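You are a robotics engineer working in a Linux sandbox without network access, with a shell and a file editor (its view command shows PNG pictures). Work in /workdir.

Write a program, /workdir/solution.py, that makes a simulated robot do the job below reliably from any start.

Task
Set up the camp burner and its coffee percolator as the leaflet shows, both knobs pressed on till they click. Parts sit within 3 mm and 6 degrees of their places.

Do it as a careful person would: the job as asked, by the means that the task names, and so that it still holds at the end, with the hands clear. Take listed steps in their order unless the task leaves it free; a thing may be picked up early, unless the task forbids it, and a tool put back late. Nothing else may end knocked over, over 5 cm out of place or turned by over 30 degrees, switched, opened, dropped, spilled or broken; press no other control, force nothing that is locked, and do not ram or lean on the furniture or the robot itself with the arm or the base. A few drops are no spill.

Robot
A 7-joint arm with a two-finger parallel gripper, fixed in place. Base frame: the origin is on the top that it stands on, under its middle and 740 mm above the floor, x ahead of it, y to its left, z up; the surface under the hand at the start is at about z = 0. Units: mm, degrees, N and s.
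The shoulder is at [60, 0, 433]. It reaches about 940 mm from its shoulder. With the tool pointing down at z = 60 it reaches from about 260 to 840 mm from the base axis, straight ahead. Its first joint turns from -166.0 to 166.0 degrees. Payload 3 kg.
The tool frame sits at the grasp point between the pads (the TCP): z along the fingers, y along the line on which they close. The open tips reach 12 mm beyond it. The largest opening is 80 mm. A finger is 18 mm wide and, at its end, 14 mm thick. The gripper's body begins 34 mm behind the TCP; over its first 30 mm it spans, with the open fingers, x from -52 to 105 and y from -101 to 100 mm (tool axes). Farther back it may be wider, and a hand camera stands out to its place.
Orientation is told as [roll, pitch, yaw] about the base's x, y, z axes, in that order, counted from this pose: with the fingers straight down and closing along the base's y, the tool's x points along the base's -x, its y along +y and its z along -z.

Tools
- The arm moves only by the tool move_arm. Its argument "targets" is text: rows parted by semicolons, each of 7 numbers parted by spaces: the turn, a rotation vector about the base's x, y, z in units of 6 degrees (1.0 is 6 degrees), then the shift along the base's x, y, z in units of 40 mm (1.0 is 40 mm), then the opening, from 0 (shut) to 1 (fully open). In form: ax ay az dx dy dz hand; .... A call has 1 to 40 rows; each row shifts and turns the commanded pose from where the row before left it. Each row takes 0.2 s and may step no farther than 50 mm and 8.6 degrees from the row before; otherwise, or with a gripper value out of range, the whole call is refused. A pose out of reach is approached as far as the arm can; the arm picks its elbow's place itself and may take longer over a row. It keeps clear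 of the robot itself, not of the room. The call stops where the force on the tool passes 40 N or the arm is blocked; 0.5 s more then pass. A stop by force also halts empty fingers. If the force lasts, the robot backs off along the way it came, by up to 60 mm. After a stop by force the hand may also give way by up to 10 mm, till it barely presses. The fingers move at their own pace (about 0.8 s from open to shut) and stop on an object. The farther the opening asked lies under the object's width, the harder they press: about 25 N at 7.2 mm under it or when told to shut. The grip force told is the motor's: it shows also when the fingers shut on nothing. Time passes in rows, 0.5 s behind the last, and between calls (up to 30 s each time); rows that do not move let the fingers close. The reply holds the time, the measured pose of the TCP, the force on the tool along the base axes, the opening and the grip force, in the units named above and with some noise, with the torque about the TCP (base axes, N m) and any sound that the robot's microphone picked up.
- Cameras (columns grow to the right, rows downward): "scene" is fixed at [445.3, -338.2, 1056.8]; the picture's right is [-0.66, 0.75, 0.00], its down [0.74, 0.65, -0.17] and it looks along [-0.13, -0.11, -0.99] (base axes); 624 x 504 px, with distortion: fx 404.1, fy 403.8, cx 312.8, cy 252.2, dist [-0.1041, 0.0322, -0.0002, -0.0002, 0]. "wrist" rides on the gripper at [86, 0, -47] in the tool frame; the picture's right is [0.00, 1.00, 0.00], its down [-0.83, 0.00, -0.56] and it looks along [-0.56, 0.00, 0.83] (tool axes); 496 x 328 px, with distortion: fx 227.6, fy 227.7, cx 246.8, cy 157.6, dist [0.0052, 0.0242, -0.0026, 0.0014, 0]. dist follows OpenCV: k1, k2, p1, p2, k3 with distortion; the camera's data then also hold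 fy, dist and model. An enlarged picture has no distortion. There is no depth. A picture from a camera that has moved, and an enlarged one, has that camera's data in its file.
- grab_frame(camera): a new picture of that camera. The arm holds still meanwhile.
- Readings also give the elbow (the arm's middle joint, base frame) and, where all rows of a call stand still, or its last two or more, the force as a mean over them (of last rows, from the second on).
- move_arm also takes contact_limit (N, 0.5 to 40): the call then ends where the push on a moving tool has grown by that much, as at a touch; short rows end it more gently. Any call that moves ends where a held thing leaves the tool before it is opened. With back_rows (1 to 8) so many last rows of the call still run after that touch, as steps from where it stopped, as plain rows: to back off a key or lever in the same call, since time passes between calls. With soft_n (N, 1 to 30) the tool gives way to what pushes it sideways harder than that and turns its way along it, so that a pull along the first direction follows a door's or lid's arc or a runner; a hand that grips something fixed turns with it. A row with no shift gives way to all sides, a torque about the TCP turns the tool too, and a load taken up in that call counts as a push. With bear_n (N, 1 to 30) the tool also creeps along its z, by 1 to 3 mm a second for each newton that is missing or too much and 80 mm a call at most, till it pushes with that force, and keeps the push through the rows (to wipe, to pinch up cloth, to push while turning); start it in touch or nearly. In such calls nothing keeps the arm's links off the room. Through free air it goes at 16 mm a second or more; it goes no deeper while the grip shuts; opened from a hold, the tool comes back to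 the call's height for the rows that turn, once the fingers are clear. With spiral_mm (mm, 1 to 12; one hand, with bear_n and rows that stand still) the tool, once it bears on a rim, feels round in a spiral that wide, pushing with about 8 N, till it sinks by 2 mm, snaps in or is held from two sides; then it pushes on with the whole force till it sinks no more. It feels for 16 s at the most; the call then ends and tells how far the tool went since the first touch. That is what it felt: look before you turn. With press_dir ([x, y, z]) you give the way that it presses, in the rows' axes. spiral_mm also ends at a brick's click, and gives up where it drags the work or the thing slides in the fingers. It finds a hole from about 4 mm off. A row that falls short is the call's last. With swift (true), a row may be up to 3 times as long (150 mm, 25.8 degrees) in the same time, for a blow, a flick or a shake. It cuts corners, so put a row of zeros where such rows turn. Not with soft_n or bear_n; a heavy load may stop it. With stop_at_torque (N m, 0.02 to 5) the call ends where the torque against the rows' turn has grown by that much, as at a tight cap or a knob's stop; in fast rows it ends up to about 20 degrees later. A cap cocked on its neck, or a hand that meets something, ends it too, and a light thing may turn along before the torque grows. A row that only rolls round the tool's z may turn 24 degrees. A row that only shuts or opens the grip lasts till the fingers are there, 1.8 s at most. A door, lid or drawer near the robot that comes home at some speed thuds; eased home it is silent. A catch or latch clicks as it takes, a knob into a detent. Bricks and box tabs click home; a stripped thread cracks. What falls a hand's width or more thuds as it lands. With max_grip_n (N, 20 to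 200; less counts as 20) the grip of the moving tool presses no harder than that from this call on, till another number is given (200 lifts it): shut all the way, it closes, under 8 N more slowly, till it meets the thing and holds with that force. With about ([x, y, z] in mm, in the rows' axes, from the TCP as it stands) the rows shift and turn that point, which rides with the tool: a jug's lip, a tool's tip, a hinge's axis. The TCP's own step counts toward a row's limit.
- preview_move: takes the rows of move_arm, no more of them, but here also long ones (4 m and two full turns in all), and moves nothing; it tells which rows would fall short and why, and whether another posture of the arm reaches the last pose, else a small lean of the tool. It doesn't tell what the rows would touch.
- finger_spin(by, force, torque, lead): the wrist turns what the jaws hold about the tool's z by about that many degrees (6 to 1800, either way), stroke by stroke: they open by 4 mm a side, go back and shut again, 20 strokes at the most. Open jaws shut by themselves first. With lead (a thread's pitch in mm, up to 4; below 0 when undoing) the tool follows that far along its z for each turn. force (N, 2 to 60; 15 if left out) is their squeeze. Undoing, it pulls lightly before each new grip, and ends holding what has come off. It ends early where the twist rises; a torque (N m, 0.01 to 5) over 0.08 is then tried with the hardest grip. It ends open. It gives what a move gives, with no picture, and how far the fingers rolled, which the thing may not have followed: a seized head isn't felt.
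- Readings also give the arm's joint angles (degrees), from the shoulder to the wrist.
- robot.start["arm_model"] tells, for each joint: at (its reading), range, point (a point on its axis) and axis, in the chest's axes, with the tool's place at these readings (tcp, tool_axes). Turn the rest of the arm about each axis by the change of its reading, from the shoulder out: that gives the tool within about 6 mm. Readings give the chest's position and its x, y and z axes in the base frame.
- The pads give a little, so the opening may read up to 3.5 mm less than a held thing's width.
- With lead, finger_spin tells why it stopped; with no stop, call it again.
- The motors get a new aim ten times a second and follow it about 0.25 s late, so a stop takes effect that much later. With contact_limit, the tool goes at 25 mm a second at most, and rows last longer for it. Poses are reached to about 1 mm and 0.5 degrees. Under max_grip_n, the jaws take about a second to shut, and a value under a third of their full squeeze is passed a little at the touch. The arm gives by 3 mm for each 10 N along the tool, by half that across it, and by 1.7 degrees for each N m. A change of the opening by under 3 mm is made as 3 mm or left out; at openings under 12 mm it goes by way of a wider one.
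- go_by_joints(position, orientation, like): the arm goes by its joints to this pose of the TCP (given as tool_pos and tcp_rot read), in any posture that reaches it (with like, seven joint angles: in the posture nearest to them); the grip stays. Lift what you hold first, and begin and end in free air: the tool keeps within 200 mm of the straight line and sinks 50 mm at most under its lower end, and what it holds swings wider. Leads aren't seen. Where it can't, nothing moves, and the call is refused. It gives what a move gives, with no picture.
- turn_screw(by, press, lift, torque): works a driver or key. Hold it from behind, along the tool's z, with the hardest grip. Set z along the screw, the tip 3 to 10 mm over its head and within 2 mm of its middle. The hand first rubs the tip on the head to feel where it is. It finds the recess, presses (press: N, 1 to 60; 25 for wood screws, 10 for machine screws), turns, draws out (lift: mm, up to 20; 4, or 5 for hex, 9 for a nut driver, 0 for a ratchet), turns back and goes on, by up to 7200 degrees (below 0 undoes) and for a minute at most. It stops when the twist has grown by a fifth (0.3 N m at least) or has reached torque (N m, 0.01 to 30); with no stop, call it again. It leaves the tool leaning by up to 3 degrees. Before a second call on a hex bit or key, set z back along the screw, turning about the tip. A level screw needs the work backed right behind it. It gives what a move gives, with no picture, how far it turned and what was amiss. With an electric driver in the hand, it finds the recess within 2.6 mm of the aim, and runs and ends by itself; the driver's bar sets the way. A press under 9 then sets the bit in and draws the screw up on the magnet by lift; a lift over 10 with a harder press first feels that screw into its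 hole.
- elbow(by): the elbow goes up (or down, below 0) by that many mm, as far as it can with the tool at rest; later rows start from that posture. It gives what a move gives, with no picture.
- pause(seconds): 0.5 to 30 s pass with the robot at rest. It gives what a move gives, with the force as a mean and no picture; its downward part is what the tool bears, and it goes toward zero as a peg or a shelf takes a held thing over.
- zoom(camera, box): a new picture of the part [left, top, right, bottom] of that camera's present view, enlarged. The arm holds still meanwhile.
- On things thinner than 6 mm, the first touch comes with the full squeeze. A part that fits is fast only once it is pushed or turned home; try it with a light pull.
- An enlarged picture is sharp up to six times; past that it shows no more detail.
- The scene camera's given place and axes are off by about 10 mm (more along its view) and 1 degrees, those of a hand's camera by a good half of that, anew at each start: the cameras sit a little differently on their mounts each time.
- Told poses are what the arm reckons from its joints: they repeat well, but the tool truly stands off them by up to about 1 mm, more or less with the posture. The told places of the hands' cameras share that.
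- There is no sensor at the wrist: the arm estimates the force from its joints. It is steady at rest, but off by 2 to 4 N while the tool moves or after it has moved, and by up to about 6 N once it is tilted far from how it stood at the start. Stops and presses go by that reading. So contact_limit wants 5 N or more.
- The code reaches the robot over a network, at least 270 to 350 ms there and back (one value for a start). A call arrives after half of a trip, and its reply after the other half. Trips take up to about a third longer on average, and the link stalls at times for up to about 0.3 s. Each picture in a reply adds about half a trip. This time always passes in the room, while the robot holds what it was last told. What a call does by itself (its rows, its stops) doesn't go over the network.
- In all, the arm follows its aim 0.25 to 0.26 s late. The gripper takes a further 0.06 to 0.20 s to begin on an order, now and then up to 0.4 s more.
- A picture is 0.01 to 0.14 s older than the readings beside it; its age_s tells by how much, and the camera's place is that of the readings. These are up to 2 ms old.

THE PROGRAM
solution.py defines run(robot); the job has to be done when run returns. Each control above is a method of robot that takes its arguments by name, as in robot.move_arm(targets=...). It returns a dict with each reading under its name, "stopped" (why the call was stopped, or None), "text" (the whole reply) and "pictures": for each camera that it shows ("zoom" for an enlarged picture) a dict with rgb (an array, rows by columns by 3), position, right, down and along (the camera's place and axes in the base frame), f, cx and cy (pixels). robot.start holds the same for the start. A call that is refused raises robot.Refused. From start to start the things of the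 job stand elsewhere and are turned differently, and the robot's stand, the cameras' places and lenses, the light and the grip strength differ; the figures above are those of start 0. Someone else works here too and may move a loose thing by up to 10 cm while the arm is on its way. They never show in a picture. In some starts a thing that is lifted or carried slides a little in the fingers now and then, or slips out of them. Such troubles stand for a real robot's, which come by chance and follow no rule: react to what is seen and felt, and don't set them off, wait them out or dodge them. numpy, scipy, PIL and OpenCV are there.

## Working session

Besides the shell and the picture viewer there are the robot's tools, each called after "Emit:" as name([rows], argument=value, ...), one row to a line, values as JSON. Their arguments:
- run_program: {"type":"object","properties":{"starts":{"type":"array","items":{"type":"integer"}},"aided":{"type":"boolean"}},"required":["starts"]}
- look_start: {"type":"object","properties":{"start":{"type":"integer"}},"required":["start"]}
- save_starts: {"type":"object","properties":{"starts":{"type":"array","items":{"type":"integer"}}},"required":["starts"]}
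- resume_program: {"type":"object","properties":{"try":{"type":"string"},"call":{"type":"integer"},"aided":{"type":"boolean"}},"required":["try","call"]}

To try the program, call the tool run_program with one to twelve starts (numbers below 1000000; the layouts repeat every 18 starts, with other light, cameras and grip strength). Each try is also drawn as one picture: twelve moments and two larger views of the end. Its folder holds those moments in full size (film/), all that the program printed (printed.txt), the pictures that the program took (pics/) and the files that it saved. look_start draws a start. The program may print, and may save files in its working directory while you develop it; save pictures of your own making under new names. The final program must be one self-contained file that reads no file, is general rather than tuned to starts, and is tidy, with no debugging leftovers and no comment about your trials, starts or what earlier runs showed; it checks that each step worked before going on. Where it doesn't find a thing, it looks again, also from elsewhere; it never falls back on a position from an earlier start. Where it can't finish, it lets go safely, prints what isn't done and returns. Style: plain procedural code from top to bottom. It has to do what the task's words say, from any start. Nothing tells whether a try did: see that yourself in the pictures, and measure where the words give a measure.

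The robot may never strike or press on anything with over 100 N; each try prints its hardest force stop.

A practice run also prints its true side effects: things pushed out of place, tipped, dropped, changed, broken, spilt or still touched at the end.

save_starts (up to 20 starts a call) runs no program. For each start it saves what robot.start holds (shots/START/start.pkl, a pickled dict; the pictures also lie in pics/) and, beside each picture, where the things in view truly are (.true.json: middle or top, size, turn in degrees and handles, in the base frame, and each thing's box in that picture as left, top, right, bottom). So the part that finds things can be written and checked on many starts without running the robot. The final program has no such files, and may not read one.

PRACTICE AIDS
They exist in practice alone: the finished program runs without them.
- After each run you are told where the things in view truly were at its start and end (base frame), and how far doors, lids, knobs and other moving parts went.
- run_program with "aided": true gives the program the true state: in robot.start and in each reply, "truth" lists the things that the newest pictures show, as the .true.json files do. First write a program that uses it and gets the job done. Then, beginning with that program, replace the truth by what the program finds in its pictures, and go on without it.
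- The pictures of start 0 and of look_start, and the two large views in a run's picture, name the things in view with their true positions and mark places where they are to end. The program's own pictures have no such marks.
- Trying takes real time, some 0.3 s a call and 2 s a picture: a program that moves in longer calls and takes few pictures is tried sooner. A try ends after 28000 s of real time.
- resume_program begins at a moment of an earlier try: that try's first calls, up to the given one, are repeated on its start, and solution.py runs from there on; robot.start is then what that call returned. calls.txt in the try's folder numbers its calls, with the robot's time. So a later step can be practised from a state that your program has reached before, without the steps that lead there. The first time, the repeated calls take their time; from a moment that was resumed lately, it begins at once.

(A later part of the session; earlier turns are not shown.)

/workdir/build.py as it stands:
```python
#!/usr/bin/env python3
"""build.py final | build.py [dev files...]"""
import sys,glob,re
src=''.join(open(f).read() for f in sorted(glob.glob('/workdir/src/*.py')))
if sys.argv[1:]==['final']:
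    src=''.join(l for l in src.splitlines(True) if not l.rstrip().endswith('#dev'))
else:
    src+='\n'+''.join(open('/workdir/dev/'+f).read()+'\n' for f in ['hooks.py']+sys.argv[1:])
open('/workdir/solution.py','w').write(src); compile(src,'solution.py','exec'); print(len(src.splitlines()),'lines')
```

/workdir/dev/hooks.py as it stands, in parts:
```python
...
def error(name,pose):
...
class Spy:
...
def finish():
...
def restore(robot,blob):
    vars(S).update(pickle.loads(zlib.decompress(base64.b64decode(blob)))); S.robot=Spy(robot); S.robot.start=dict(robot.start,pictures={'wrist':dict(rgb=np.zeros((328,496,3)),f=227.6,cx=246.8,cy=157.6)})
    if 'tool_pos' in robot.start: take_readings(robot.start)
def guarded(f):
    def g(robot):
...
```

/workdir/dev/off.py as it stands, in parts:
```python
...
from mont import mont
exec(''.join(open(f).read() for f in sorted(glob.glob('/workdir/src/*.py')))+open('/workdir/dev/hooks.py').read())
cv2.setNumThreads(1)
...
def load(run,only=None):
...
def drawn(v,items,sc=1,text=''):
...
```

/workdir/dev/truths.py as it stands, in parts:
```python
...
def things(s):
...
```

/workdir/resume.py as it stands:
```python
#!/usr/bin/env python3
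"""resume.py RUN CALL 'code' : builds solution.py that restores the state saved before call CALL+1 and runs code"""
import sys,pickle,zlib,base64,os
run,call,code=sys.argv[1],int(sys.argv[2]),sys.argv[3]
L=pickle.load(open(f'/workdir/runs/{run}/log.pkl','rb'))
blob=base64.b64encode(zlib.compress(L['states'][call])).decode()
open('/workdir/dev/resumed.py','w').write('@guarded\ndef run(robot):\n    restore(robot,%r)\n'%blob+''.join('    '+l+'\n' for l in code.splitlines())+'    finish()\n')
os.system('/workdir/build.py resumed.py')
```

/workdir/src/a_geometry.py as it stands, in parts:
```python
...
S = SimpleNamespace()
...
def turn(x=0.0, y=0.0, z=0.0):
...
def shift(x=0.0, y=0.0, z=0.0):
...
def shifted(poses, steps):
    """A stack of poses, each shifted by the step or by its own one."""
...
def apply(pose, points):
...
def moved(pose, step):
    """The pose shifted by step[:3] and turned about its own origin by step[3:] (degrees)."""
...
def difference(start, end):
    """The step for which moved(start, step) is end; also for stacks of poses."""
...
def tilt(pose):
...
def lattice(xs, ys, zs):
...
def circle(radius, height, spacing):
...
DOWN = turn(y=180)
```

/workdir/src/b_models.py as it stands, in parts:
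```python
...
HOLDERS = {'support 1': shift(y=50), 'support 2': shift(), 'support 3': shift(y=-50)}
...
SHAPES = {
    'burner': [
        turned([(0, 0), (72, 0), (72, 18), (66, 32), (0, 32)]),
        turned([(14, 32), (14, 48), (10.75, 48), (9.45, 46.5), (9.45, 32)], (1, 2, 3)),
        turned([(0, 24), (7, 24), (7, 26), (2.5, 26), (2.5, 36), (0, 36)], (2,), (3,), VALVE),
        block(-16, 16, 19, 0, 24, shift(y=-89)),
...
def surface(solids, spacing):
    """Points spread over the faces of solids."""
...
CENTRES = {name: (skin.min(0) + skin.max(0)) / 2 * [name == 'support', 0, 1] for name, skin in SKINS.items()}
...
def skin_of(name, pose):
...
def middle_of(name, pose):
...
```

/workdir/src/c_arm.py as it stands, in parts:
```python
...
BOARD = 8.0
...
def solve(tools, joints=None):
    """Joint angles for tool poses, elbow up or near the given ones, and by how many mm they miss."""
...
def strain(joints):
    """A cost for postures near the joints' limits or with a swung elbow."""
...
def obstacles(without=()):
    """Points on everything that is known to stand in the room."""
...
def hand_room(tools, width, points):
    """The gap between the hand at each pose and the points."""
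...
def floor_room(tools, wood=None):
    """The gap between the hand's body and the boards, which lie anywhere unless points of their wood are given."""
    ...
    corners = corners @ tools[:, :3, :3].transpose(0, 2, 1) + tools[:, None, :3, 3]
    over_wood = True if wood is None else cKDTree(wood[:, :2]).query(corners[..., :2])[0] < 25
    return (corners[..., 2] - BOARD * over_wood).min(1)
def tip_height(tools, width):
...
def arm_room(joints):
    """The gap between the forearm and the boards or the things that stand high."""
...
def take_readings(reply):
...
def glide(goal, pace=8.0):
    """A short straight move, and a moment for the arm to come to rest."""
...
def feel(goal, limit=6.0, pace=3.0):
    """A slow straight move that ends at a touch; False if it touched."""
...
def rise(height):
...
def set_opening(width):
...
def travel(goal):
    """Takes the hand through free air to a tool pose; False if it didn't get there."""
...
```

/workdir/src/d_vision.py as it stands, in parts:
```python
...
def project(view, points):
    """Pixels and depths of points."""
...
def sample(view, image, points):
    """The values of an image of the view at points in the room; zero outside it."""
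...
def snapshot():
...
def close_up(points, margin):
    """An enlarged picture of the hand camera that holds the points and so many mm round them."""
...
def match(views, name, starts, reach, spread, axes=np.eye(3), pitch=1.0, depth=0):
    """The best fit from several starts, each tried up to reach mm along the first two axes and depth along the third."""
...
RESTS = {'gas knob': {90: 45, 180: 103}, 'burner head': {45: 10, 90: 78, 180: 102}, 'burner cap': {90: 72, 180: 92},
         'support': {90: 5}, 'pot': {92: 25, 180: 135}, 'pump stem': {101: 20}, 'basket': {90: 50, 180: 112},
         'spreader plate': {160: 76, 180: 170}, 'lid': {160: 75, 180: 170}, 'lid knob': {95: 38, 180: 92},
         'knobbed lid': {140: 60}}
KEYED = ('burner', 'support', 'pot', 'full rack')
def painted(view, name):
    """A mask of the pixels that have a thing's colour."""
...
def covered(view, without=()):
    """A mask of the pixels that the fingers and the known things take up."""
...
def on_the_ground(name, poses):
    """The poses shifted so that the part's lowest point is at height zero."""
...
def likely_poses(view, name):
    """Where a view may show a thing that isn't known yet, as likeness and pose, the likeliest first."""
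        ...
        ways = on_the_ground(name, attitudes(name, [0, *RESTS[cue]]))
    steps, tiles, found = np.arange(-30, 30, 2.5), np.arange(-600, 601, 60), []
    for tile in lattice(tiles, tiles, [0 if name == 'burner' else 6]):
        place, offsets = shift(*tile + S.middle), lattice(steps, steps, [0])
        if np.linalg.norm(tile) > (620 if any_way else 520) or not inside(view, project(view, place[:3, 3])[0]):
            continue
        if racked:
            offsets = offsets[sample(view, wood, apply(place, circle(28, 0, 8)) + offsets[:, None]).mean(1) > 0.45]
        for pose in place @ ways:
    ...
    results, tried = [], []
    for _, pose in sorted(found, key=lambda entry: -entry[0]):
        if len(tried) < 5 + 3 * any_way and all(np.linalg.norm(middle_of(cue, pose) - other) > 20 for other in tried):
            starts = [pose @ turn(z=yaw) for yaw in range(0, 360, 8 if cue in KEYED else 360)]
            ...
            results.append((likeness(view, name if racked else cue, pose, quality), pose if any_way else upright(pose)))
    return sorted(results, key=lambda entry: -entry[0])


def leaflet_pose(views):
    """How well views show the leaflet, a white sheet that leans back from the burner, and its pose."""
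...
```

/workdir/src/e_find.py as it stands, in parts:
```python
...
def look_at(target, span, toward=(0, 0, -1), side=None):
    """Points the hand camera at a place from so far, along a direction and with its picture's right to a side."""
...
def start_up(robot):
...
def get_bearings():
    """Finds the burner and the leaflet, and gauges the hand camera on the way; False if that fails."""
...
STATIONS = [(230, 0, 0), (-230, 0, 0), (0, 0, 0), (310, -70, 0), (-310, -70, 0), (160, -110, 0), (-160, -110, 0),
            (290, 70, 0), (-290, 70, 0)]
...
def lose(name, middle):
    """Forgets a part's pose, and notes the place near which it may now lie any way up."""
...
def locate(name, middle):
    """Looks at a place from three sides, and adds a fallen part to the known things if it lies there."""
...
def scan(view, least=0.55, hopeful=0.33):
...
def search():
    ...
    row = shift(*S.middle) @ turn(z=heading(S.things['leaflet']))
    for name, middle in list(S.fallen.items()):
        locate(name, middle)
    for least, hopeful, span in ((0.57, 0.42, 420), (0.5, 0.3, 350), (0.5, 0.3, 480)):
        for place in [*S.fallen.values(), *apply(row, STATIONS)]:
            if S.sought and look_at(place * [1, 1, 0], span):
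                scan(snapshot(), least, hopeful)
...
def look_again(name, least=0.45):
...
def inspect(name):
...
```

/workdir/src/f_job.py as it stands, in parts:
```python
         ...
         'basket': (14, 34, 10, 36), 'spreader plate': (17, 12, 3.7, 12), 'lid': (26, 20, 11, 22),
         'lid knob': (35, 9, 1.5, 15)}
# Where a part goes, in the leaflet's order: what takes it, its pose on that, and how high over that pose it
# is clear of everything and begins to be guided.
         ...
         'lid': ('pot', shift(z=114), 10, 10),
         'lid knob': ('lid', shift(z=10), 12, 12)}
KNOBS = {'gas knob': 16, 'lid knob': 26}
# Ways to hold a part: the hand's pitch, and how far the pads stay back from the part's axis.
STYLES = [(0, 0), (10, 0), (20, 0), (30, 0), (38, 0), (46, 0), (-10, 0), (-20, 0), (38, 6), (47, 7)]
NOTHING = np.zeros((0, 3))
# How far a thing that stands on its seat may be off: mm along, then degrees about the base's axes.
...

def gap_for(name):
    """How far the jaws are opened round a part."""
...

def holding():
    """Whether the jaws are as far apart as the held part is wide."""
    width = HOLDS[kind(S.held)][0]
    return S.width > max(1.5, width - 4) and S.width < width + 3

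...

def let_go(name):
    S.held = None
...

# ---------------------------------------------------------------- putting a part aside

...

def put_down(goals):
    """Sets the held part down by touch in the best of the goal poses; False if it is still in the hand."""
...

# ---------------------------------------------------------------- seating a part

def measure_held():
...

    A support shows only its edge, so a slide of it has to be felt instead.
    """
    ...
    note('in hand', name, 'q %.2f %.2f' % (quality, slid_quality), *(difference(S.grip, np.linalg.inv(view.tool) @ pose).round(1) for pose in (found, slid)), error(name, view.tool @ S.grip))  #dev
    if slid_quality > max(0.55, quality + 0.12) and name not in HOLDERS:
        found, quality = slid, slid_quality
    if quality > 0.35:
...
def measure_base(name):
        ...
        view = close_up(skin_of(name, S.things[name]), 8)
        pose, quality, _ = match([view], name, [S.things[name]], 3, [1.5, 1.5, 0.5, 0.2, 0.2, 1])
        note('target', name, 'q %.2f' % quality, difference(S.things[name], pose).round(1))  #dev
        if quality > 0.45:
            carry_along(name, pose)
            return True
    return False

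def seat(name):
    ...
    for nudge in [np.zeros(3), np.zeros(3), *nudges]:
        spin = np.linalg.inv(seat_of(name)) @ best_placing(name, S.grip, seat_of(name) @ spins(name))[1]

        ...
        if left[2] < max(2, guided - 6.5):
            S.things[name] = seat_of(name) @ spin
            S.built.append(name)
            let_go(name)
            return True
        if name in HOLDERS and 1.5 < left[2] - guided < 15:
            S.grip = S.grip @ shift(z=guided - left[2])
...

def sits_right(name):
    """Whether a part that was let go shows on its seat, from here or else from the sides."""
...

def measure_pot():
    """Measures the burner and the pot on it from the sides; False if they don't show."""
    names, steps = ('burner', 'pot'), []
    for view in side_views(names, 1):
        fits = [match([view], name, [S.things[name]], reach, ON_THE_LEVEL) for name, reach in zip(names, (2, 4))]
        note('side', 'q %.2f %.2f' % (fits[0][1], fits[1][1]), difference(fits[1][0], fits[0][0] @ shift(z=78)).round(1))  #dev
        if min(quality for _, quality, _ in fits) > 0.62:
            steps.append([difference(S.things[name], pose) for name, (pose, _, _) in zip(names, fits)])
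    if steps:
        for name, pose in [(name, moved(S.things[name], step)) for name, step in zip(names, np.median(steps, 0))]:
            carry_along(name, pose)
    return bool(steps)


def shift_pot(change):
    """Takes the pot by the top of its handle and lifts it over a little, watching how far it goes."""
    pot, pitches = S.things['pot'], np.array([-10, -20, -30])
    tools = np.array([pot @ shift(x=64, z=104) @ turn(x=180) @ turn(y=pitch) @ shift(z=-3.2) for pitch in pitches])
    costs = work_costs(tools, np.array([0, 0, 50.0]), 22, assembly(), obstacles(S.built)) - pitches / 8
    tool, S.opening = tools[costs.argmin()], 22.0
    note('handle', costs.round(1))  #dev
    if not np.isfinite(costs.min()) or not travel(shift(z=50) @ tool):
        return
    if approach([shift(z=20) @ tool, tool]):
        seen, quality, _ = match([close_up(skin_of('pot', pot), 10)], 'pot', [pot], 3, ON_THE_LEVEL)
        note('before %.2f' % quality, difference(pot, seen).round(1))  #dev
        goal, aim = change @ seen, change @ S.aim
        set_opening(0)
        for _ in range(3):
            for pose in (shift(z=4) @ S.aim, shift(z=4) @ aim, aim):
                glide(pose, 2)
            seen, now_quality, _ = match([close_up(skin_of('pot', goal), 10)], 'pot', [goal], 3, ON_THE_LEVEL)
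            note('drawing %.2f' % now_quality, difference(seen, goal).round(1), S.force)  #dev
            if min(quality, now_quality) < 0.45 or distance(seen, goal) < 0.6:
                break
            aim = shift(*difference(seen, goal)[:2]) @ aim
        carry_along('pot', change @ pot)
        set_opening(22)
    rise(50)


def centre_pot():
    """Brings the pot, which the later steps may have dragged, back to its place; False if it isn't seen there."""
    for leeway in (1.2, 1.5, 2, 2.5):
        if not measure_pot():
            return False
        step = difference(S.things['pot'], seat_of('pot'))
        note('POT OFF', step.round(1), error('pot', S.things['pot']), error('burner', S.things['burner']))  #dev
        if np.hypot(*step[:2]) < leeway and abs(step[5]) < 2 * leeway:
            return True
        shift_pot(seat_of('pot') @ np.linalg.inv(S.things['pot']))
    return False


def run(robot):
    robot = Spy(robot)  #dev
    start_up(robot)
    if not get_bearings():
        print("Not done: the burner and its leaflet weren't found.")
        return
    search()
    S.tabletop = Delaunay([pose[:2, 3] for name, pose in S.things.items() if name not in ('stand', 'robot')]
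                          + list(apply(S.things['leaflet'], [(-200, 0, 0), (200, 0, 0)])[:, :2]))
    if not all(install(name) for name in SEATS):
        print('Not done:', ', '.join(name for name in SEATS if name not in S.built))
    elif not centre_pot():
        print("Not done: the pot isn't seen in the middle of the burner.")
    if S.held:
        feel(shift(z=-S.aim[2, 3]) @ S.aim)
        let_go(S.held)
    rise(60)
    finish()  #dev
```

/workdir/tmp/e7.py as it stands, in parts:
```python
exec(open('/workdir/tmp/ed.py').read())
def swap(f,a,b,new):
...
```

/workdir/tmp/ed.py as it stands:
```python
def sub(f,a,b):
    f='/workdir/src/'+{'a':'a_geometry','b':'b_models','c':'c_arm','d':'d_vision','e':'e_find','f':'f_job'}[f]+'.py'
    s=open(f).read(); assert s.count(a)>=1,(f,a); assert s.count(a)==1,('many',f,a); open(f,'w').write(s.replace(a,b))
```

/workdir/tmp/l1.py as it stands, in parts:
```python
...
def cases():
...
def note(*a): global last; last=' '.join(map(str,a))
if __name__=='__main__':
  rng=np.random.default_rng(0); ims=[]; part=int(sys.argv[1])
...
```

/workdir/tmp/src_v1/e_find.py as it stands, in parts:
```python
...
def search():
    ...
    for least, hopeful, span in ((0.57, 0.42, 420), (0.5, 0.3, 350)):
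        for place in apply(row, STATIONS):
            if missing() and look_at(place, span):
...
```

```bash
cd /workdir && cp -r src tmp/src_v2 && cat > tmp/e8.py <<'EOF'
exec(open('/workdir/tmp/ed.py').read())
def swap(f,first,until,new):
    p='/workdir/src/'+{'a':'a_geometry','b':'b_models','c':'c_arm','d':'d_vision','e':'e_find','f':'f_job'}[f]+'.py'
    s=open(p).read(); i=s.index(first); j=s.index(until,i) if until else len(s); open(p,'w').write(s[:i]+new+s[j:])
if __name__=='__main__':
    sub('f',"""         'lid knob': (35, 9, 1.5, 15)}
""","""         'lid knob': (35, 9, 1.5, 15), 'knobbed lid': (35, 19, 11.5, 25)}
# Where a part that has fallen over is held: its width there, how far that is off its axis, and between which heights.
SIDE_HOLDS = {'gas knob': (28, 0, 0, 14), 'burner head': (48, 0, 16, 26), 'burner cap': (50, 0, 6, 13.7),
              'support': (16, 0, 20, 29), 'pot': (3.5, 41.7, 100, 120), 'pump stem': (7, 0, 72, 95),
              'basket': (70, 0, 0, 38), 'spreader plate': (70, 0, 0, 2.5), 'lid': (3.4, 37.3, 0, 6),
              'lid knob': (35, 0, 0, 15), 'knobbed lid': (3.4, 37.3, 0, 6)}
""")
    sub('f',"""         'lid knob': ('lid', shift(z=10), 12, 12)}
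""","""         'lid knob': ('lid', shift(z=10), 12, 12)}
STEPS = list(SEATS)
SEATS['knobbed lid'] = SEATS['lid']
""")
    swap('f','def gap_for(name):','def holding():','''def fallen(name):
    """Whether a part has fallen over; one in the hand counts as it lay."""
    return tilt(S.things[name]) > 26


def width_of(name):
    """How wide a part is where it is held; a support on its edge is held by its faces as ever."""
    by_the_sides = fallen(name) and not (name in HOLDERS and abs(S.things[name][2, 0]) > 0.5)
    return (SIDE_HOLDS if by_the_sides else HOLDS)[kind(name)][0]


def gap_for(name):
    """How far the jaws are opened round a part."""
    spare = 6 if name in HOLDERS and fallen(name) else 8 if name == 'basket' or S.tight else 13
    return min(width_of(name) + spare, 80)


def way_off(name, tools):
    """The direction in which the hand at each pose draws off a part."""
    return -tools[..., :3, 2] if fallen(name) else np.broadcast_to(S.things[name][:3, 2], tools.shape[:-2] + (3,))


def top_holds(name, pitch, back):
    """Tool poses that hold a standing part in one of the styles, and points along what the pads are to press on."""
    _, middle, lowest, top = HOLDS[kind(name)]
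    height = max(middle, lowest + 8.8 * np.cos(np.radians(pitch)) + 9 * abs(np.sin(np.radians(pitch))))
    hand = shift(x=back) @ DOWN @ turn(y=pitch) @ shift(z=-3.2)
    if name == 'pot':
        holds = [turn(z=angle + side) @ shift(y=41.7, z=height) @ turn(x=2) @ turn(z=yaw) @ hand
                 for angle in range(-45, 46, 15) for side in (0, 180) for yaw in (0, 180)]
    else:
        holds = [shift(z=height) @ turn(z=yaw) @ hand
                 for yaw in range(0, 360, 180 if kind(name) in KEYED else 5 if S.tight else 15)]
    return S.things[name] @ holds, apply(S.things[name], lattice([0], [0], np.arange(top - 0.25, 0, -0.5)))


def side_holds(name, pitch, yaw):
    """The like for a fallen part: the jaws close level and square to its axis, the hand turned either way."""
    pose, (_, offset, low, high) = S.things[name], SIDE_HOLDS[kind(name)]
    axis = apply(pose, lattice([0], [0], np.arange(low + 0.25, high, 0.5)))
    frame = shift(*axis.mean(0)) @ turn(z=np.degrees(np.arctan2(pose[1, 2], pose[0, 2])) + yaw)
    tools = [frame @ turn(z=more) @ shift(y=side) @ DOWN @ turn(y=pitch) @ shift(z=-3.2)
             for more in range(0, 360, 15 if tilt(pose) > 172 else 360) for side in {offset, -offset}]
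    return np.array(tools), axis + [0, 0, 1.2]


def wood_near(view, name):
    """Points of the boards' top round a part."""
    (x, y, _), steps = middle_of(name, S.things[name]), np.arange(-90, 91, 2)
    points = lattice(steps + x, steps + y, [BOARD])
    return points[sample(view, painted(view, 'board') & ~covered(view), points)]


def raised_clear(name, tools, axis, skin, wood):
    """Tool poses raised until the fingers clear a part and the ground, and how many mm of the axis the pads span."""
    up, width = np.array([0, 0, 1]) if fallen(name) else S.things[name][:3, 2], gap_for(name)
    raises = np.full(len(tools), 99.0)
    for height in np.arange(0, 14, 0.5) if fallen(name) else np.arange(10.0):
        left = np.flatnonzero(raises > height)
        raised = shifted(tools[left], height * up)
        lowest = tip_height(raised, width)
        clear = (lowest > 1) & (hand_room(raised, width, skin) > 1)
        low = clear & (lowest < BOARD + 1)
        clear[low] = hand_room(raised[low], width, wood) > 1
        raises[left[clear]] = height
    tools = shifted(tools, np.outer(raises, up))
    x, _, z = np.array([apply(np.linalg.inv(tool), axis) for tool in tools]).T
    return tools, 0.5 * ((np.abs(x) < 9) & (z > -5.5) & (z < 12)).sum(0)


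def work_costs(tools, way_up, width, near, far, wood=None):
    """The cost of coming along a straight way to each tool pose; near are points that may come closer than the far ones."""
    way_up, costs = np.broadcast_to(way_up, (len(tools), 3)), np.full(len(tools), np.inf)
    joints, miss = solve(tools)
    upper, upper_miss = solve(shifted(tools, way_up), joints)
    floor = floor_room(tools, wood)
    able = np.flatnonzero((miss < 0.5) & (upper_miss < 0.5) & (floor > 6))
    if len(able):
        way = [shifted(tools[able], way_up[able] * share)
               for share in np.linspace(0, 1, int(np.linalg.norm(way_up[0]) / 25) + 2)]
        far = far[cKDTree(tools[able, :3, 3]).query(far)[0] < 330]
        room = np.min([hand_room(poses, width, far) for poses in way]
                      + [floor[able], arm_room(joints[able]), 4 * hand_room(way[0], width, near) + 4], 0)
        costs[able] = np.where(room > (2.5 if S.tight else 6),
                               strain(joints[able]) + strain(upper[able]) + 25 / np.maximum(room, 1), np.inf)
    return costs


def landings(name, grip, place):
    """Poses in which to let go of a fallen part over a place, and costs for how it leans and drops from them."""
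    poses = on_the_ground(name, np.array([DOWN @ turn(y=pitch) @ grip for pitch in range(-50, 91, 5)]))
    poses = shifted(poses, [place[2, 3] * np.eye(3)[2] - middle_of(name, pose) * [1, 1, 0] for pose in poses])
    tools = poses @ np.linalg.inv(grip)
    drops = np.maximum(7 - floor_room(tools), place[2, 3] + 1 - tip_height(tools, gap_for(name))).clip(0)
    costs = tilt(poses) / 40 + drops / 15 + 4 * sum(tilt(poses) > limit for limit in RESTS[kind(name)].values())
    best = [index for index in np.argsort(costs) if drops[index] < 50][:4]
    goals = [shift(*place[:2, 3], drops[index]) @ turn(z=yaw) @ poses[index] for index in best for yaw in range(0, 360, 20)]
    return np.array(goals), np.repeat(costs[best], 18)


def best_placing(name, grip, places, ignored=()):
    """The cost and the pose of the best way to set a part, which sits so in the hand, on one of the places."""
    on_the_seat = places[0][2, 3] > 20
    if fallen(name) and not on_the_seat:
        goals, costs = map(np.concatenate, zip(*(landings(name, grip, place) for place in places)))
    else:
        goals, costs = np.vstack([place @ spins(name) for place in places]), 0
    tools, around = goals @ np.linalg.inv(grip), (gap_for(name), assembly(), obstacles([name, *S.built, *ignored]))
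    costs = costs + work_costs(tools, (0, 0, SEATS[name][2] + 30 if on_the_seat else 35), *around)
    if fallen(name):
        able = np.flatnonzero(np.isfinite(costs))
        costs[able] += 0.1 * work_costs(tools[able], 40 * way_off(name, tools[able]), *around) if len(able) else 0
    return costs.min(), goals[costs.argmin()]


def plan_holds(name, places, wood, ignored=()):
    """The holds that let the arm both take a part and set it down on one of the places, the best first."""
    pose, options = S.things[name], []
    fine_skin = apply(pose, surface(SHAPES[kind(name)], 2.5))
    for style in SIDE_STYLES if fallen(name) else STYLES:
        tools, axis = (side_holds if fallen(name) else top_holds)(name, *style)
        tools, spans = raised_clear(name, tools, axis, fine_skin, wood)
        costs = work_costs(tools, 35 * way_off(name, tools), gap_for(name), skin_of(name, pose),
                           obstacles([name, *ignored]), wood if fallen(name) else None)
        costs += np.where(spans > (2 if fallen(name) else 4), 0.3 * np.maximum(10 - spans, 0), np.inf)
        if not fallen(name):
            costs += (style[0] / (22 if style[0] > 0 else 12)) ** 2 + style[1] / 5
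        costs += 0.1 * np.linalg.norm(solve(tools)[0] - S.joints, axis=1)
        placing = None
        for index in np.flatnonzero(np.isfinite(costs)):
            hold = np.linalg.inv(pose) @ tools[index]
            if placing is None or kind(name) in KEYED:
                placing = best_placing(name, np.linalg.inv(hold), places, ignored)
            options.append(SimpleNamespace(cost=costs[index] + placing[0], key=(*style, int(index)), hold=hold,
                                           goal=placing[1]))
    return sorted((option for option in options if np.isfinite(option.cost)), key=lambda option: option.cost)


''')
    sub('f',"""# Ways to hold a part: the hand's pitch, and how far the pads stay back from the part's axis.
STYLES = [(0, 0), (10, 0), (20, 0), (30, 0), (38, 0), (46, 0), (-10, 0), (-20, 0), (38, 6), (47, 7)]
""","""# Ways to hold a part: the hand's pitch, then how far the pads stay back from its axis or, if it has fallen, the yaw.
STYLES = [(0, 0), (10, 0), (20, 0), (30, 0), (38, 0), (46, 0), (-10, 0), (-20, 0), (38, 6), (47, 7)]
SIDE_STYLES = [(pitch, yaw) for pitch in (-23, -12, 0, 15, 30, 38, 45) for yaw in (0, 180)]
""")
    sub('f',"    width = HOLDS[kind(S.held)][0]\n    return S.width > max(1.5, width - 4) and S.width < width + 3","    width = width_of(S.held)\n    return max(1.5, width - 4) < S.width < width + 3")
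    swap('f','def let_go(name):','# ---------------------------------------------------------------- putting a part aside','''def let_go(name, pose):
    """Opens the jaws, draws the hand off a part and notes where that is now."""
    S.held = None
    set_opening(gap_for(name))
    if fallen(name):
        glide(S.aim @ shift(z=-40), 4)
    rise(45)
    S.things[name] = pose


def short_of(name, hold, gap):
    """The tool pose so many mm before a hold."""
    tool = S.things[name] @ hold
    return shift(*gap * way_off(name, tool)) @ tool


def grasp(name, hold):
    """Goes down to a part, shuts the jaws on it and lifts it; False if it isn't in the hand then."""
    pose, flat = S.things[name], name in HOLDERS and fallen(name)
    glide(short_of(name, hold, 30))
    if not approach([short_of(name, hold, 16), shift(z=-3 * flat) @ pose @ hold], 6):
        rise(0.7)
    slack = difference(np.eye(4), np.linalg.inv(S.tool) @ pose @ hold)
    note('down', slack.round(1))  #dev
    if np.abs(slack).max() >= 3:
        let_go(name, pose)
        return False
    set_opening(0)
    S.held, S.grip = name, moved(np.eye(4), slack * [1, 0, 1, 0, 1, 0]) @ np.linalg.inv(hold)
    note('shut', S.width)  #dev
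    if holding() and rise(35) and holding():
        note('lifted', S.width)  #dev
        return True
    note('GRASP FAILED', S.width)  #dev
    let_go(name, pose)
    lose(name, middle_of(name, pose))
    return False


def take(name, places, wood):
    """Picks a part up so that it can be set down on one of the places; False if that failed."""
    refused = set()
    for _ in range(8):
        options = [option for option in plan_holds(name, places, wood) if option.key not in refused]
        if not options:
            return False
        best, pose = options[0], S.things[name]
        note('hold', name, 'cost %.1f' % best.cost, best.key, 'of', len(options), 'lean %.0f' % tilt(best.goal) * int(fallen(name)))  #dev
        S.opening = gap_for(name)
        if not travel(short_of(name, best.hold, 35)) or not in_reach(pose @ best.hold):
            refused.add(best.key)
        elif not look_again(name):
            rise(60)
            return False
        elif np.abs(difference(pose, S.things[name])).max() < 4:
            return grasp(name, best.hold)
    return False


''')
    swap('f','def put_down(goals):','# ---------------------------------------------------------------- seating a part','''def put_down(places):
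    """Sets the held part down by touch on the best of the places; False if it is still in the hand.

    A part that lay on its side is let go as nearly upright as may be, and one that has slipped out is noted as lost.
    """
    name, was_fallen = S.held, fallen(S.held)
    cost, goal = best_placing(name, S.grip, places)
    tool = goal @ np.linalg.inv(S.grip)
    note('put down', name, goal[:3, 3].round(), cost, 'lean %.0f low %.0f' % (tilt(goal), skin_of(name, goal)[:, 2].min()))  #dev
    if holding() and np.isfinite(cost) and travel(shift(z=35) @ tool) and holding():
        depth = min(11, floor_room(tool[None])[0] - 3) if was_fallen else 11
        approach([shift(z=18) @ tool, shift(z=-depth) @ tool])
        let_go(name, S.tool @ S.grip)
        if was_fallen:
            lose(name, np.append(middle_of(name, goal)[:2], BOARD + CENTRES[kind(name)][2]))
    elif not holding():
        note('LOST', name)  #dev
        S.held, below = None, middle_of(name, S.tool @ S.grip)[:2]
        over_its_seat = np.linalg.norm(below - seat_of(name)[:2, 3]) < 30 if SEATS[name][0] in S.built else False
        lose(name, middle_of(name, seat_of(name)) if over_its_seat else np.append(below, BOARD + CENTRES[kind(name)][2]))
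    return not S.held


def set_aside(name, busy, waiting):
    """Moves a part to a free spot for the sake of the waiting ones; False if that couldn't be done."""
    places = fetch(name, busy, waiting)
    return places is not None and put_down(places) and inspect(name) is not None


def make_room(name, places, wood, busy, waiting):
    """Moves what keeps the hand from taking a part to the places, or else the part itself; False if nothing helps."""
    loose = [other for other in STEPS
             if other in S.things and other not in (name, *waiting, *S.built, *HOLDERS)]
    for ignored in [[other] for other in loose] + [loose] if loose and len(waiting) < 3 else []:
        for option in plan_holds(name, places, wood, ignored)[:1]:
            hand = np.array([S.things[name], option.goal]) @ option.hold
            blocker = min(ignored, key=lambda other: hand_room(hand, 60, skin_of(other, S.things[other])).min())
            note('blocker', blocker)  #dev
            if set_aside(blocker, [*busy, *hand], [*waiting, name]) or not {name, *loose} <= set(S.things):
                return True
            if S.held:
                return False
    return not waiting and (name not in HOLDERS or fallen(name)) and set_aside(name, [], [name])


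def fetch(name, busy=(), waiting=()):
    """Picks a part up for its seat or, if others wait for that, for a free spot; returns those places or None."""
    for _ in range(8):
        view = inspect(name)
        if view is None:
            break
        places = free_spots(view, name, np.reshape(busy, (-1, 4, 4))) if waiting else [seat_of(name)]
        if not places:
            break
        wood = wood_near(view, name)
        if plan_holds(name, places, wood):
            if take(name, places, wood):
                return places
        elif not make_room(name, places, wood, busy, waiting):
            if S.held or S.tight or waiting:
                break
            S.tight = True
    return None


''')
    sub('f',"and name not in HOLDERS:\n        found, quality = slid","and (name not in HOLDERS or fallen(name)):\n        found, quality = slid")
    sub('f',"    A support shows only its edge, so a slide","    A support held by its faces shows only its edge, so a slide")
    sub('f',"""        pose, quality, _ = match([view], name, [S.things[name]], 3, [1.5, 1.5, 0.5, 0.2, 0.2, 1])
        note('target', name, 'q %.2f' % quality, difference(S.things[name], pose).round(1))  #dev
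        if quality > 0.45:
            carry_along(name, pose)
            return True
""","""        for reach, least in ((3, 0.45), (10, 0.55)):
            pose, quality, _ = match([view], name, [S.things[name]], reach, [1.5, 1.5, 0.5, 0.2, 0.2, 1])
            note('target', name, 'q %.2f' % quality, difference(S.things[name], pose).round(1))  #dev
            if quality > least:
                carry_along(name, pose)
                return True
""")
    sub('f',"best_placing(name, S.grip, seat_of(name) @ spins(name))[1]","best_placing(name, S.grip, [seat_of(name)])[1]")
    sub('f',"""            S.things[name] = seat_of(name) @ spin
            S.built.append(name)
            let_go(name)
""","""            S.built.append(name)
            let_go(name, seat_of(name) @ spin)
""")
    sub('f',"        if name in HOLDERS and 1.5 < left[2] - guided < 15:","        if name in HOLDERS and not fallen(name) and 1.5 < left[2] - guided < 15:")
    swap('f','def sits_right(name):','def shift_pot(change):','''def measure_pot():
    """Measures the burner and the pot on it from the sides; False if they don't show."""
    names, steps = ('burner', 'pot'), []
    for view in side_views(names, 1):
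        fits = [match([view], name, [S.things[name]], reach, ON_THE_LEVEL) for name, reach in zip(names, (3, 12))]
        note('side', 'q %.2f %.2f' % (fits[0][1], fits[1][1]), difference(fits[1][0], fits[0][0] @ shift(z=78)).round(1))  #dev
        if min(quality for _, quality, _ in fits) > 0.62:
            steps.append([difference(S.things[name], pose) for name, (pose, _, _) in zip(names, fits)])
    if steps:
        for name, pose in [(name, moved(S.things[name], step)) for name, step in zip(names, np.median(steps, 0))]:
            carry_along(name, pose)
    return bool(steps)


def shows_in_place(name):
    """Whether a part shows where it is thought to be, from here or else from the sides."""
    pose = S.things[name]
    for view in chain([close_up(skin_of(name, pose), 12)], side_views([name], 2.5)):
        found, quality, _ = match([view], name, [pose], 1 if name in HOLDERS else 3, [1, 1, 0.5, 0.5, 0.5, 1])
        note('check', name, 'q %.2f 0' % quality, difference(pose, found).round(1), error(name, found))  #dev
        if quality > 0.45:
            return True
    return False


def sits_right(name):
    """Whether a part that was let go is on its seat, which may have moved with the pot; if not, it is noted as lost."""
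    if shows_in_place(name) or 'pot' in S.built and measure_pot() and shows_in_place(name):
        return True
    S.built.remove(name)
    lose(name, middle_of(name, S.things[name]))
    return False


def install(name):
    """Takes one part from where it lies to its seat; False if that failed."""
    S.tight = False
    for _ in range(5):
        if fetch(name) is None:
            return False
        origin = S.things[name]
        if fallen(name):
            origin = shift(*middle_of(name, origin)[:2], min(skin_of(name, origin)[:, 2].min(), BOARD))
        if not seat(name):
            if not put_down([origin]):
                return False
        elif sits_right(name):
            if name not in KNOBS or S.clicked:
                return True
            if not press(name):
                S.built.remove(name)
            elif sits_right(name):
                return True
    return False


''')
    swap('f','def centre_pot():',None,'''def centre_pot():
    """Brings the pot, which the later steps may have dragged, back to its place; False if it isn't seen there."""
    for leeway in (1.7, 1.8, 2, 2.5):
        if not measure_pot():
            return False
        step = difference(S.things['pot'], seat_of('pot'))
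        note('POT OFF', step.round(1), error('pot', S.things['pot']), error('burner', S.things['burner']))  #dev
        if np.hypot(*step[:2]) < leeway and abs(step[5]) < 2 * leeway:
            return True
        shift_pot(seat_of('pot') @ np.linalg.inv(S.things['pot']))
    return False


def finish_off():
    """Sees to it that the pot ends in the middle of the burner, with its lid on; False if it doesn't."""
    S.things['knobbed lid'] = S.things.pop('lid')
    del S.things['lid knob']
    S.built[-2:] = ['knobbed lid']
    for _ in range(3):
        centred = centre_pot()
        if sits_right('knobbed lid'):
            return centred
        if not install('knobbed lid'):
            break
    return False


def run(robot):
    robot = Spy(robot)  #dev
    start_up(robot)
    if not get_bearings():
        print("Not done: the burner and its leaflet weren't found.")
        return
    search()
    S.tabletop = Delaunay([pose[:2, 3] for name, pose in S.things.items() if name not in ('stand', 'robot')]
                          + list(apply(S.things['leaflet'], [(-200, 0, 0), (200, 0, 0)])[:, :2]))
    if not all(install(name) for name in STEPS):
        print('Not done:', ', '.join(name for name in STEPS if name not in S.built))
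    elif not finish_off():
        print("Not done: the pot isn't seen in the middle of the burner with its lid on.")
    if S.held:
        feel(shift(z=-S.aim[2, 3]) @ S.aim)
        let_go(S.held, S.tool @ S.grip)
    rise(60)
    finish()  #dev
''')
    sub('e','''    for name, middle in list(S.fallen.items()):
        locate(name, middle)
    for least''','''    for name, middle in list(S.fallen.items()):
        if name in S.sought and look_at(middle * [1, 1, 0], 380):
            scan(snapshot())
        locate(name, middle)
    for least''')
    sub('e',"for place in [*S.fallen.values(), *apply(row, STATIONS)]:","for place in apply(row, STATIONS):")
    sub('c',"    over_wood = True if wood is None else cKDTree(wood[:, :2]).query(corners[..., :2])[0] < 25","    over_wood = wood is None or cKDTree(wood[:, :2]).query(corners[..., :2])[0] < 25")
EOF
python3 tmp/e8.py && ./build.py
```

```text
1862 lines
```

```bash
cd /workdir && cat > tmp/l3.py <<'EOF'
__name__='x'
exec(open('/workdir/tmp/l1.py').read())
part=int(sys.argv[1])
for i,(run,name,first,c,tl) in enumerate(list(cases())[part::2]):
    if len(sys.argv)>2 and not any(k in name for k in sys.argv[2:]): continue
    V=load(run,range(first,first+2)); r=V[1].rec; S.things={k:v for k,v in r['things'].items() if k!=name and (k not in r['built'][1:])}; S.built=['burner']; S.mount_error=r['mount_error']; S.middle=S.things['burner'][:3,3]*[1,1,0]; t0=time.time()
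    S.fallen={name:c}
    out=[' '.join('%.2f/%.0f'%(s,np.linalg.norm(middle_of(name,p)-c)) for s,p in likely_poses(v,name)[:3])+' %.0fs'%(time.time()-t0) for v in V]
    print(run[-2:],name,tl,' | '.join(out),flush=True)
EOF
(python3 tmp/l3.py 0 > tmp/l0.txt 2>&1 &) ; timeout 560 python3 tmp/l3.py 1 > tmp/l1.txt 2>&1; cat tmp/l0.txt tmp/l1.txt
```

```text
10 lid 180 0.86/2 0.24/414 0.13/433 4s | 0.61/4 0.19/23 0.19/33 5s
10 burner cap 180 1.00/3 0.68/287 0.62/337 16s | 0.98/5 0.22/17 0.21/26 17s
10 burner head 169 0.78/3 0.44/24 0.37/525 9s | 0.55/2 0.33/24 0.18/22 10s
10 support 1 90 0.96/5 0.83/432 0.77/430 51s | 0.90/2 0.68/7 0.49/56 61s
t3 spreader plate 180 0.97/2 0.49/367 0.47/316 10s | 0.99/0 0.26/86 0.19/83 10s
t3 gas knob 0 0.82/3 0.03/301 0.00/369 5s | 0.89/2 6s
t3 burner head 0 0.87/2 0.45/23 0.40/21 14s | 0.93/1 0.19/20 0.18/20 15s
t4 spreader plate 36 0.94/18 0.58/314 0.57/379 11s | 0.77/11 0.39/31 0.24/93 12s
t4 gas knob 158 0.68/2 0.08/28 5s | 0.41/4 0.08/27 5s
t4 burner head 180 0.81/5 0.43/25 0.37/28 13s | 0.98/1 0.15/24 0.13/24 15s
t4 pump stem 0 0.76/6 0.67/180 0.62/101 39s | 0.83/2 0.56/177 0.41/102 48s
t6 lid 0 0.89/3 0.25/23 0.17/397 5s | 0.86/1 0.11/56 0.09/56 6s
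t6 gas knob 180 0.81/2 4s | 0.64/1 5s
t6 burner head 180 0.68/3 0.50/21 0.44/18 13s | 0.98/3 0.31/18 0.23/20 15s
10 spreader plate 0 0.93/4 0.63/411 0.61/354 9s | 0.82/1 0.17/32 0.17/22 10s
10 lid knob 180 0.95/2 0.16/14 0.00/390 5s | 0.63/2 6s
10 pump stem 101 0.73/8 0.59/330 0.58/330 26s | 0.65/2 0.57/59 0.42/25 31s
t3 lid 0 0.89/0 0.35/33 0.27/21 4s | 0.87/1 0.15/10 0.14/26 5s
t3 burner cap 0 0.94/2 0.67/302 0.66/227 12s | 0.93/2 0.30/44 0.27/53 14s
t3 lid knob 180 0.91/2 0.35/194 0.20/23 7s | 0.83/9 0.14/9 7s
t4 lid 180 0.89/4 0.32/27 0.30/27 5s | 0.84/7 0.14/24 0.13/24 6s
t4 burner cap 180 1.00/2 0.52/25 0.47/131 17s | 1.00/5 0.32/21 0.31/29 18s
t4 lid knob 180 0.97/2 0.53/13 0.36/205 5s | 0.82/2 0.23/10 5s
t4 basket 7 0.97/4 0.75/364 0.68/366 37s | 0.65/3 0.45/39 0.38/30 40s
t4 support 1 90 0.76/424 0.75/509 0.62/451 98s | 0.82/12 0.55/17 0.53/15 104s
t6 burner cap 180 0.99/2 0.83/263 0.76/385 20s | 1.00/5 0.26/19 0.24/19 22s
t6 lid knob 180 0.96/2 0.27/240 0.23/270 8s | 0.66/6 0.14/10 0.09/25 9s
t6 support 1 90 0.94/4 0.75/15 0.74/284 110s | 0.92/1 0.58/24 0.52/59 119s
```

```bash
cd /workdir && cat > tmp/l4.py <<'EOF'
__name__='x'
exec(open('/workdir/tmp/l1.py').read())
for run,name,first,c,tl in cases():
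    if run.endswith('t4') and name=='support 1':
        V=load(run,range(first,first+2)); r=V[1].rec; S.things={k:v for k,v in r['things'].items() if k!=name and (k not in r['built'][1:])}; S.built=['burner']; S.mount_error=r['mount_error']; S.middle=S.things['burner'][:3,3]*[1,1,0]
        v=V[0]; im=drawn(v,[],2); m=painted(v,'support')&~covered(v); 
        p=project(v,c)[0]*2; cv2.circle(im,tuple(p.astype(int)),50,(0,0,255),1)
        cv2.imwrite('/workdir/tmp/a.png',np.vstack([im,cv2.resize(np.dstack([m*255]*3).astype(np.uint8),None,fx=2,fy=2)])[::1])
EOF
python3 tmp/l4.py
```

```text
(no output)
```

View /workdir/tmp/a.png

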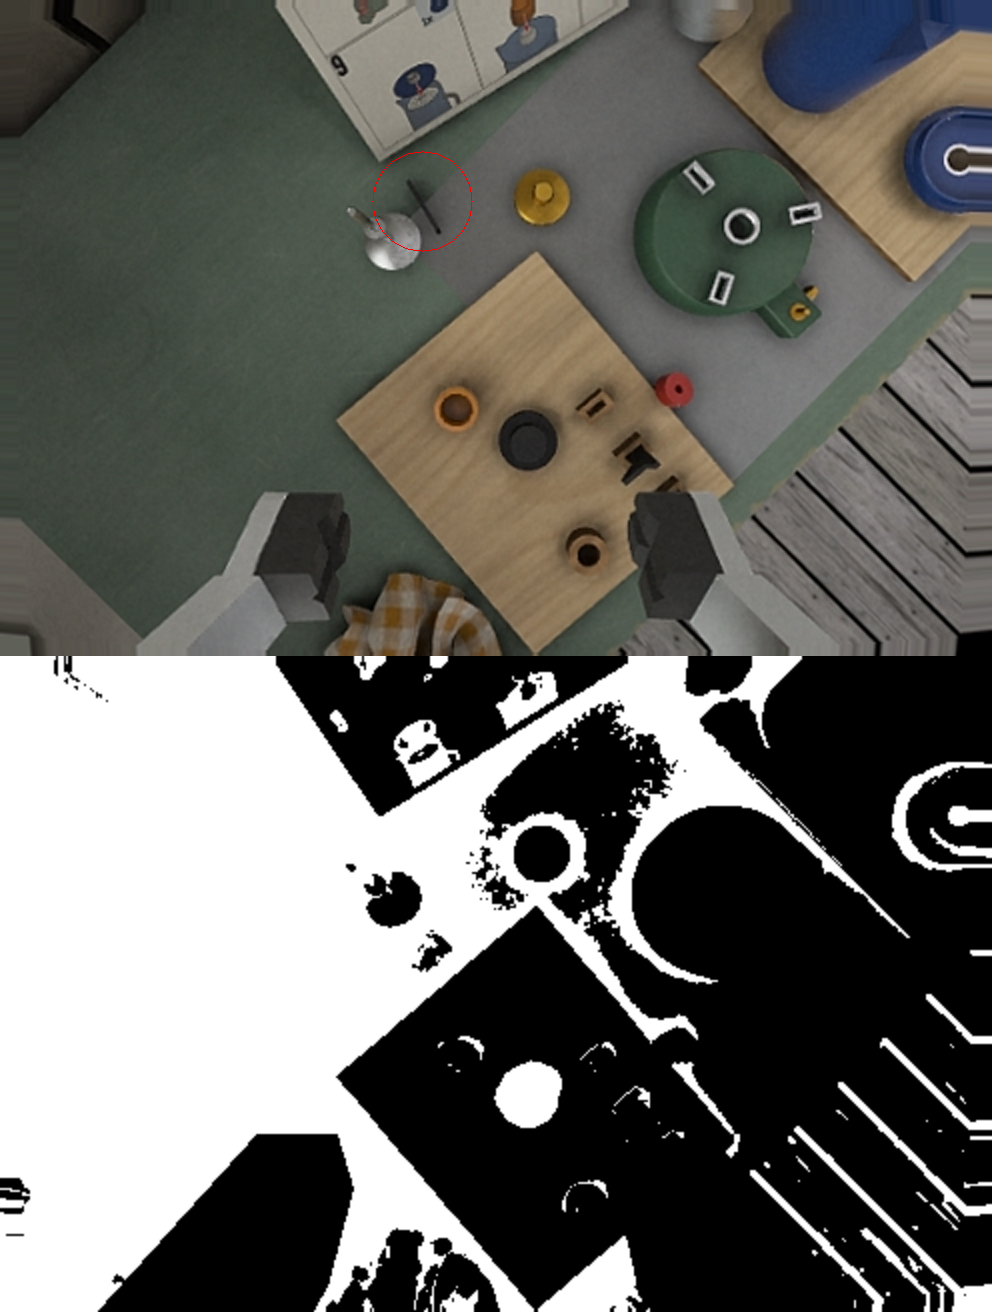

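```bash
cd /workdir && python3 - <<'EOF'
exec(open('/workdir/tmp/ed.py').read())
sub('d',"""    steps, tiles, found = np.arange(-30, 30, 2.5), np.arange(-600, 601, 60), []
""","""    steps, tiles, found = np.arange(-30, 30, 2.5), np.arange(-600, 601, 60), []

    def promise(entry):
        off = np.linalg.norm(entry[1][:2, 3] - S.fallen[name][:2]) if any_way else 0
        return entry[0] / (1 + (off / 300) ** 2)

""")
sub('d',"    for _, pose in sorted(found, key=lambda entry: -entry[0]):\n        if len(tried)","    for _, pose in sorted(found, key=promise, reverse=True):\n        if len(tried)")
sub('d',"    return sorted(results, key=lambda entry: -entry[0])\n\n\ndef leaflet_pose","    return sorted(results, key=promise, reverse=True)\n\n\ndef leaflet_pose")
s=open('dev/hooks.py').read()
s=s.replace("    if 'tool_pos' in robot.start: take_readings(robot.start)\ndef guarded","    for k,v in dict(sought=[],fallen={},refuted=[],tight=False).items(): vars(S).setdefault(k,v)\n    if 'tool_pos' in robot.start: take_readings(robot.start)\ndef guarded")
open('dev/hooks.py','w').write(s)
EOF
./resume.py 025_start47 69 "S.width=0; put_down([S.things['burner head']])" ; tail -3 runs/025_start47/calls.txt | cut -c1-100; sed -n 69,72p runs/025_start47/calls.txt | cut -c1-120
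./resume.py 025_start47 70 "S.held='burner head'
import pickle
put_down([shift(74,-640,8)])
note('RESULT',install('burner head'))"; python3 - <<'EOF'
import pickle
L=pickle.load(open('/workdir/runs/025_start47/log.pkl','rb')); s=pickle.loads(L['states'][70]); print(s['held'],list(s['things']),s['built'])
s=pickle.loads(L['states'][69]); print(s['held'],list(s['things']),s['built'])
EOF
```

```text
1874 lines
114 291.9 s grab_frame
115 295.7 s move_arm
116 296.1 s grab_frame
69 161.8 s move_arm
70 163.9 s move_arm
71 169.7 s move_arm
72 170.0 s grab_frame
1877 lines
None ['stand', 'robot', 'burner', 'leaflet', 'pot', 'lid', 'basket', 'spreader plate', 'support 1', 'support 2', 'support 3', 'rack', 'gas knob', 'lid knob', 'pump stem', 'burner cap'] ['burner', 'gas knob']
burner head ['stand', 'robot', 'burner', 'leaflet', 'pot', 'lid', 'basket', 'spreader plate', 'support 1', 'support 2', 'support 3', 'rack', 'gas knob', 'lid knob', 'burner head', 'pump stem', 'burner cap'] ['burner', 'gas knob']
```

```bash
cd /workdir && ./resume.py 025_start47 70 "lose('burner head', np.append(S.tool[:2,3],21))
note('RESULT',install('burner head'))"
```

```text
1875 lines
```

Emit:
resume_program(try="025_start47", call=70, aided=true)

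```text
start 47: the program ran to its end; ended at 389 s after 44 calls; force stops 0; side effects: none; picture: runs/030_start47/film.png
truly, at the start (base frame, mm): camp burner middle [150.0, -481.0, 24.0], turned 93.0 degrees; burner head middle [74.0, -640.0, 21.0], turned 128.0 degrees; burner cap middle [46.0, -743.0, 16.0], turned 61.0 degrees; pot support middle [255.0, -640.0, 35.0], turned 98.0 degrees; pot support middle [205.0, -646.0, 35.0], turned 98.0 degrees; pot support middle [155.0, -653.0, 35.0], turned 98.0 degrees; coffee pot middle [100.0, -293.0, 68.0], turned 120.0 degrees; pump stem middle [158.0, -777.0, 68.0], turned 98.0 degrees; coffee basket middle [165.0, -156.0, 27.0], turned 90.0 degrees; spreader plate middle [272.0, -120.0, 14.0], turned 102.0 degrees; pot lid middle [245.0, -308.0, 19.0], turned 90.0 degrees; gas knob middle [288.0, -652.0, 16.0], turned -89.0 degrees; lid knob middle [223.0, -781.0, 21.0], turned 88.0 degrees; percolator leaflet middle [-139.0, -364.0, 133.0], turned 90.0 degrees; coffee pot board middle [170.0, -248.0, 4.0], turned 90.0 degrees; burner board middle [163.0, -710.0, 12.0], turned 98.0 degrees
truly, at the end (base frame, mm): camp burner middle [150.0, -481.0, 24.0], turned 93.0 degrees; burner head middle [86.0, -580.0, 15.0], turned 114.0 degrees; burner cap middle [46.0, -743.0, 16.0], turned 61.0 degrees; pot support middle [255.0, -640.0, 35.0], turned 98.0 degrees; pot support middle [205.0, -646.0, 35.0], turned 98.0 degrees; pot support middle [155.0, -653.0, 35.0], turned 98.0 degrees; coffee pot middle [100.0, -293.0, 68.0], turned 120.0 degrees; pump stem middle [158.0, -777.0, 68.0], turned 98.0 degrees; coffee basket middle [165.0, -156.0, 27.0], turned 90.0 degrees; spreader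 plate middle [272.0, -120.0, 14.0], turned 102.0 degrees; pot lid middle [245.0, -308.0, 19.0], turned 90.0 degrees; gas knob middle [222.0, -477.0, 34.0], turned -82.0 degrees; lid knob middle [223.0, -781.0, 21.0], turned 88.0 degrees; burner board middle [163.0, -710.0, 12.0], turned 98.0 degrees; percolator leaflet middle [-139.0, -364.0, 133.0], turned 90.0 degrees; yellow cloth middle [224.0, -937.0, 19.0], its own corners [[229.0, -946.0, 1.0], [218.0, -851.0, 6.0], [203.0, -856.0, 23.0], [298.0, -1011.0, 1.0]], 29% lying open
```

```bash
cd /workdir && ./lg 030_start47 0 1e9 all
```

```text
164 c70 p32 LOSE burner head [104. -564. 21.]
164 c70 p32 travel [142. -586. 293.] 16
168 c72 p33 zoom for burner head .65
168 c73 p34 zoom for burner head .48
168 c74 p35 zoom for burner head .43
168 c75 p36 travel [72. -564. 202.] 11
189 c77 p37 travel [122. -632. 191.] 20
194 c79 p38 travel [121. -536. 202.] 38
204 c81 p39 any way 24:.00/-268 30:.00/-280 69:.00/-238 114:.00/-167 157:.14/-177 164:.19/-76
204 c81 p39 located burner head .19 [104. -564. 21.] err [-.7 3.3 8.9] tilt 164/44 WRONG
204 c81 p39 travel [142. -293. 333.] 19
222 c83 p40 travel [177. -711. 333.] 26
241 c85 p41 travel [163. -512. 333.] 15
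259 c87 p42 zoom for burner head .60
259 c88 p43 travel [231. -201. 333.] 21
282 c90 p44 zoom for burner head .57
282 c91 p45 zoom for burner head .51
282 c92 p46 travel [241. -769. 333.] 34
307 c94 p47 zoom for burner head .59
307 c95 p48 travel [53. -580. 194.] 20
327 c97 p49 travel [85. -613. 194.] 18
332 c99 p50 travel [102. -552. 194.] 36
341 c101 p51 any way 32:.30/8 45:.82/806 62:.24/-88 135:.52/242 159:.25/-34 169:.19/-123
341 c101 p51 located burner head .82 [85. -580. 14.] err [-.4 .1 .4] tilt 45/44
341 c101 p51 travel [58. -620. 249.] 10
359 c104 p53 look burner head .81 err [-.7 -.1 .3] tilt 45/44
359 c104 p53 travel [67. -627. 249.] 7
367 c107 p55 look burner head .82 err [-.5 -.2 .3] tilt 45/44
367 c107 p55 travel [78. -631. 249.] 7
375 c110 p57 look burner head .79 err [-.6 -.5 .2] tilt 45/44
375 c110 p57 travel [89. -633. 249.] 7
383 c113 p59 look burner head .80 err [-.2 -.6 .2] tilt 45/44
383 c113 p59 RESULT False
383 c114 p60 END
```

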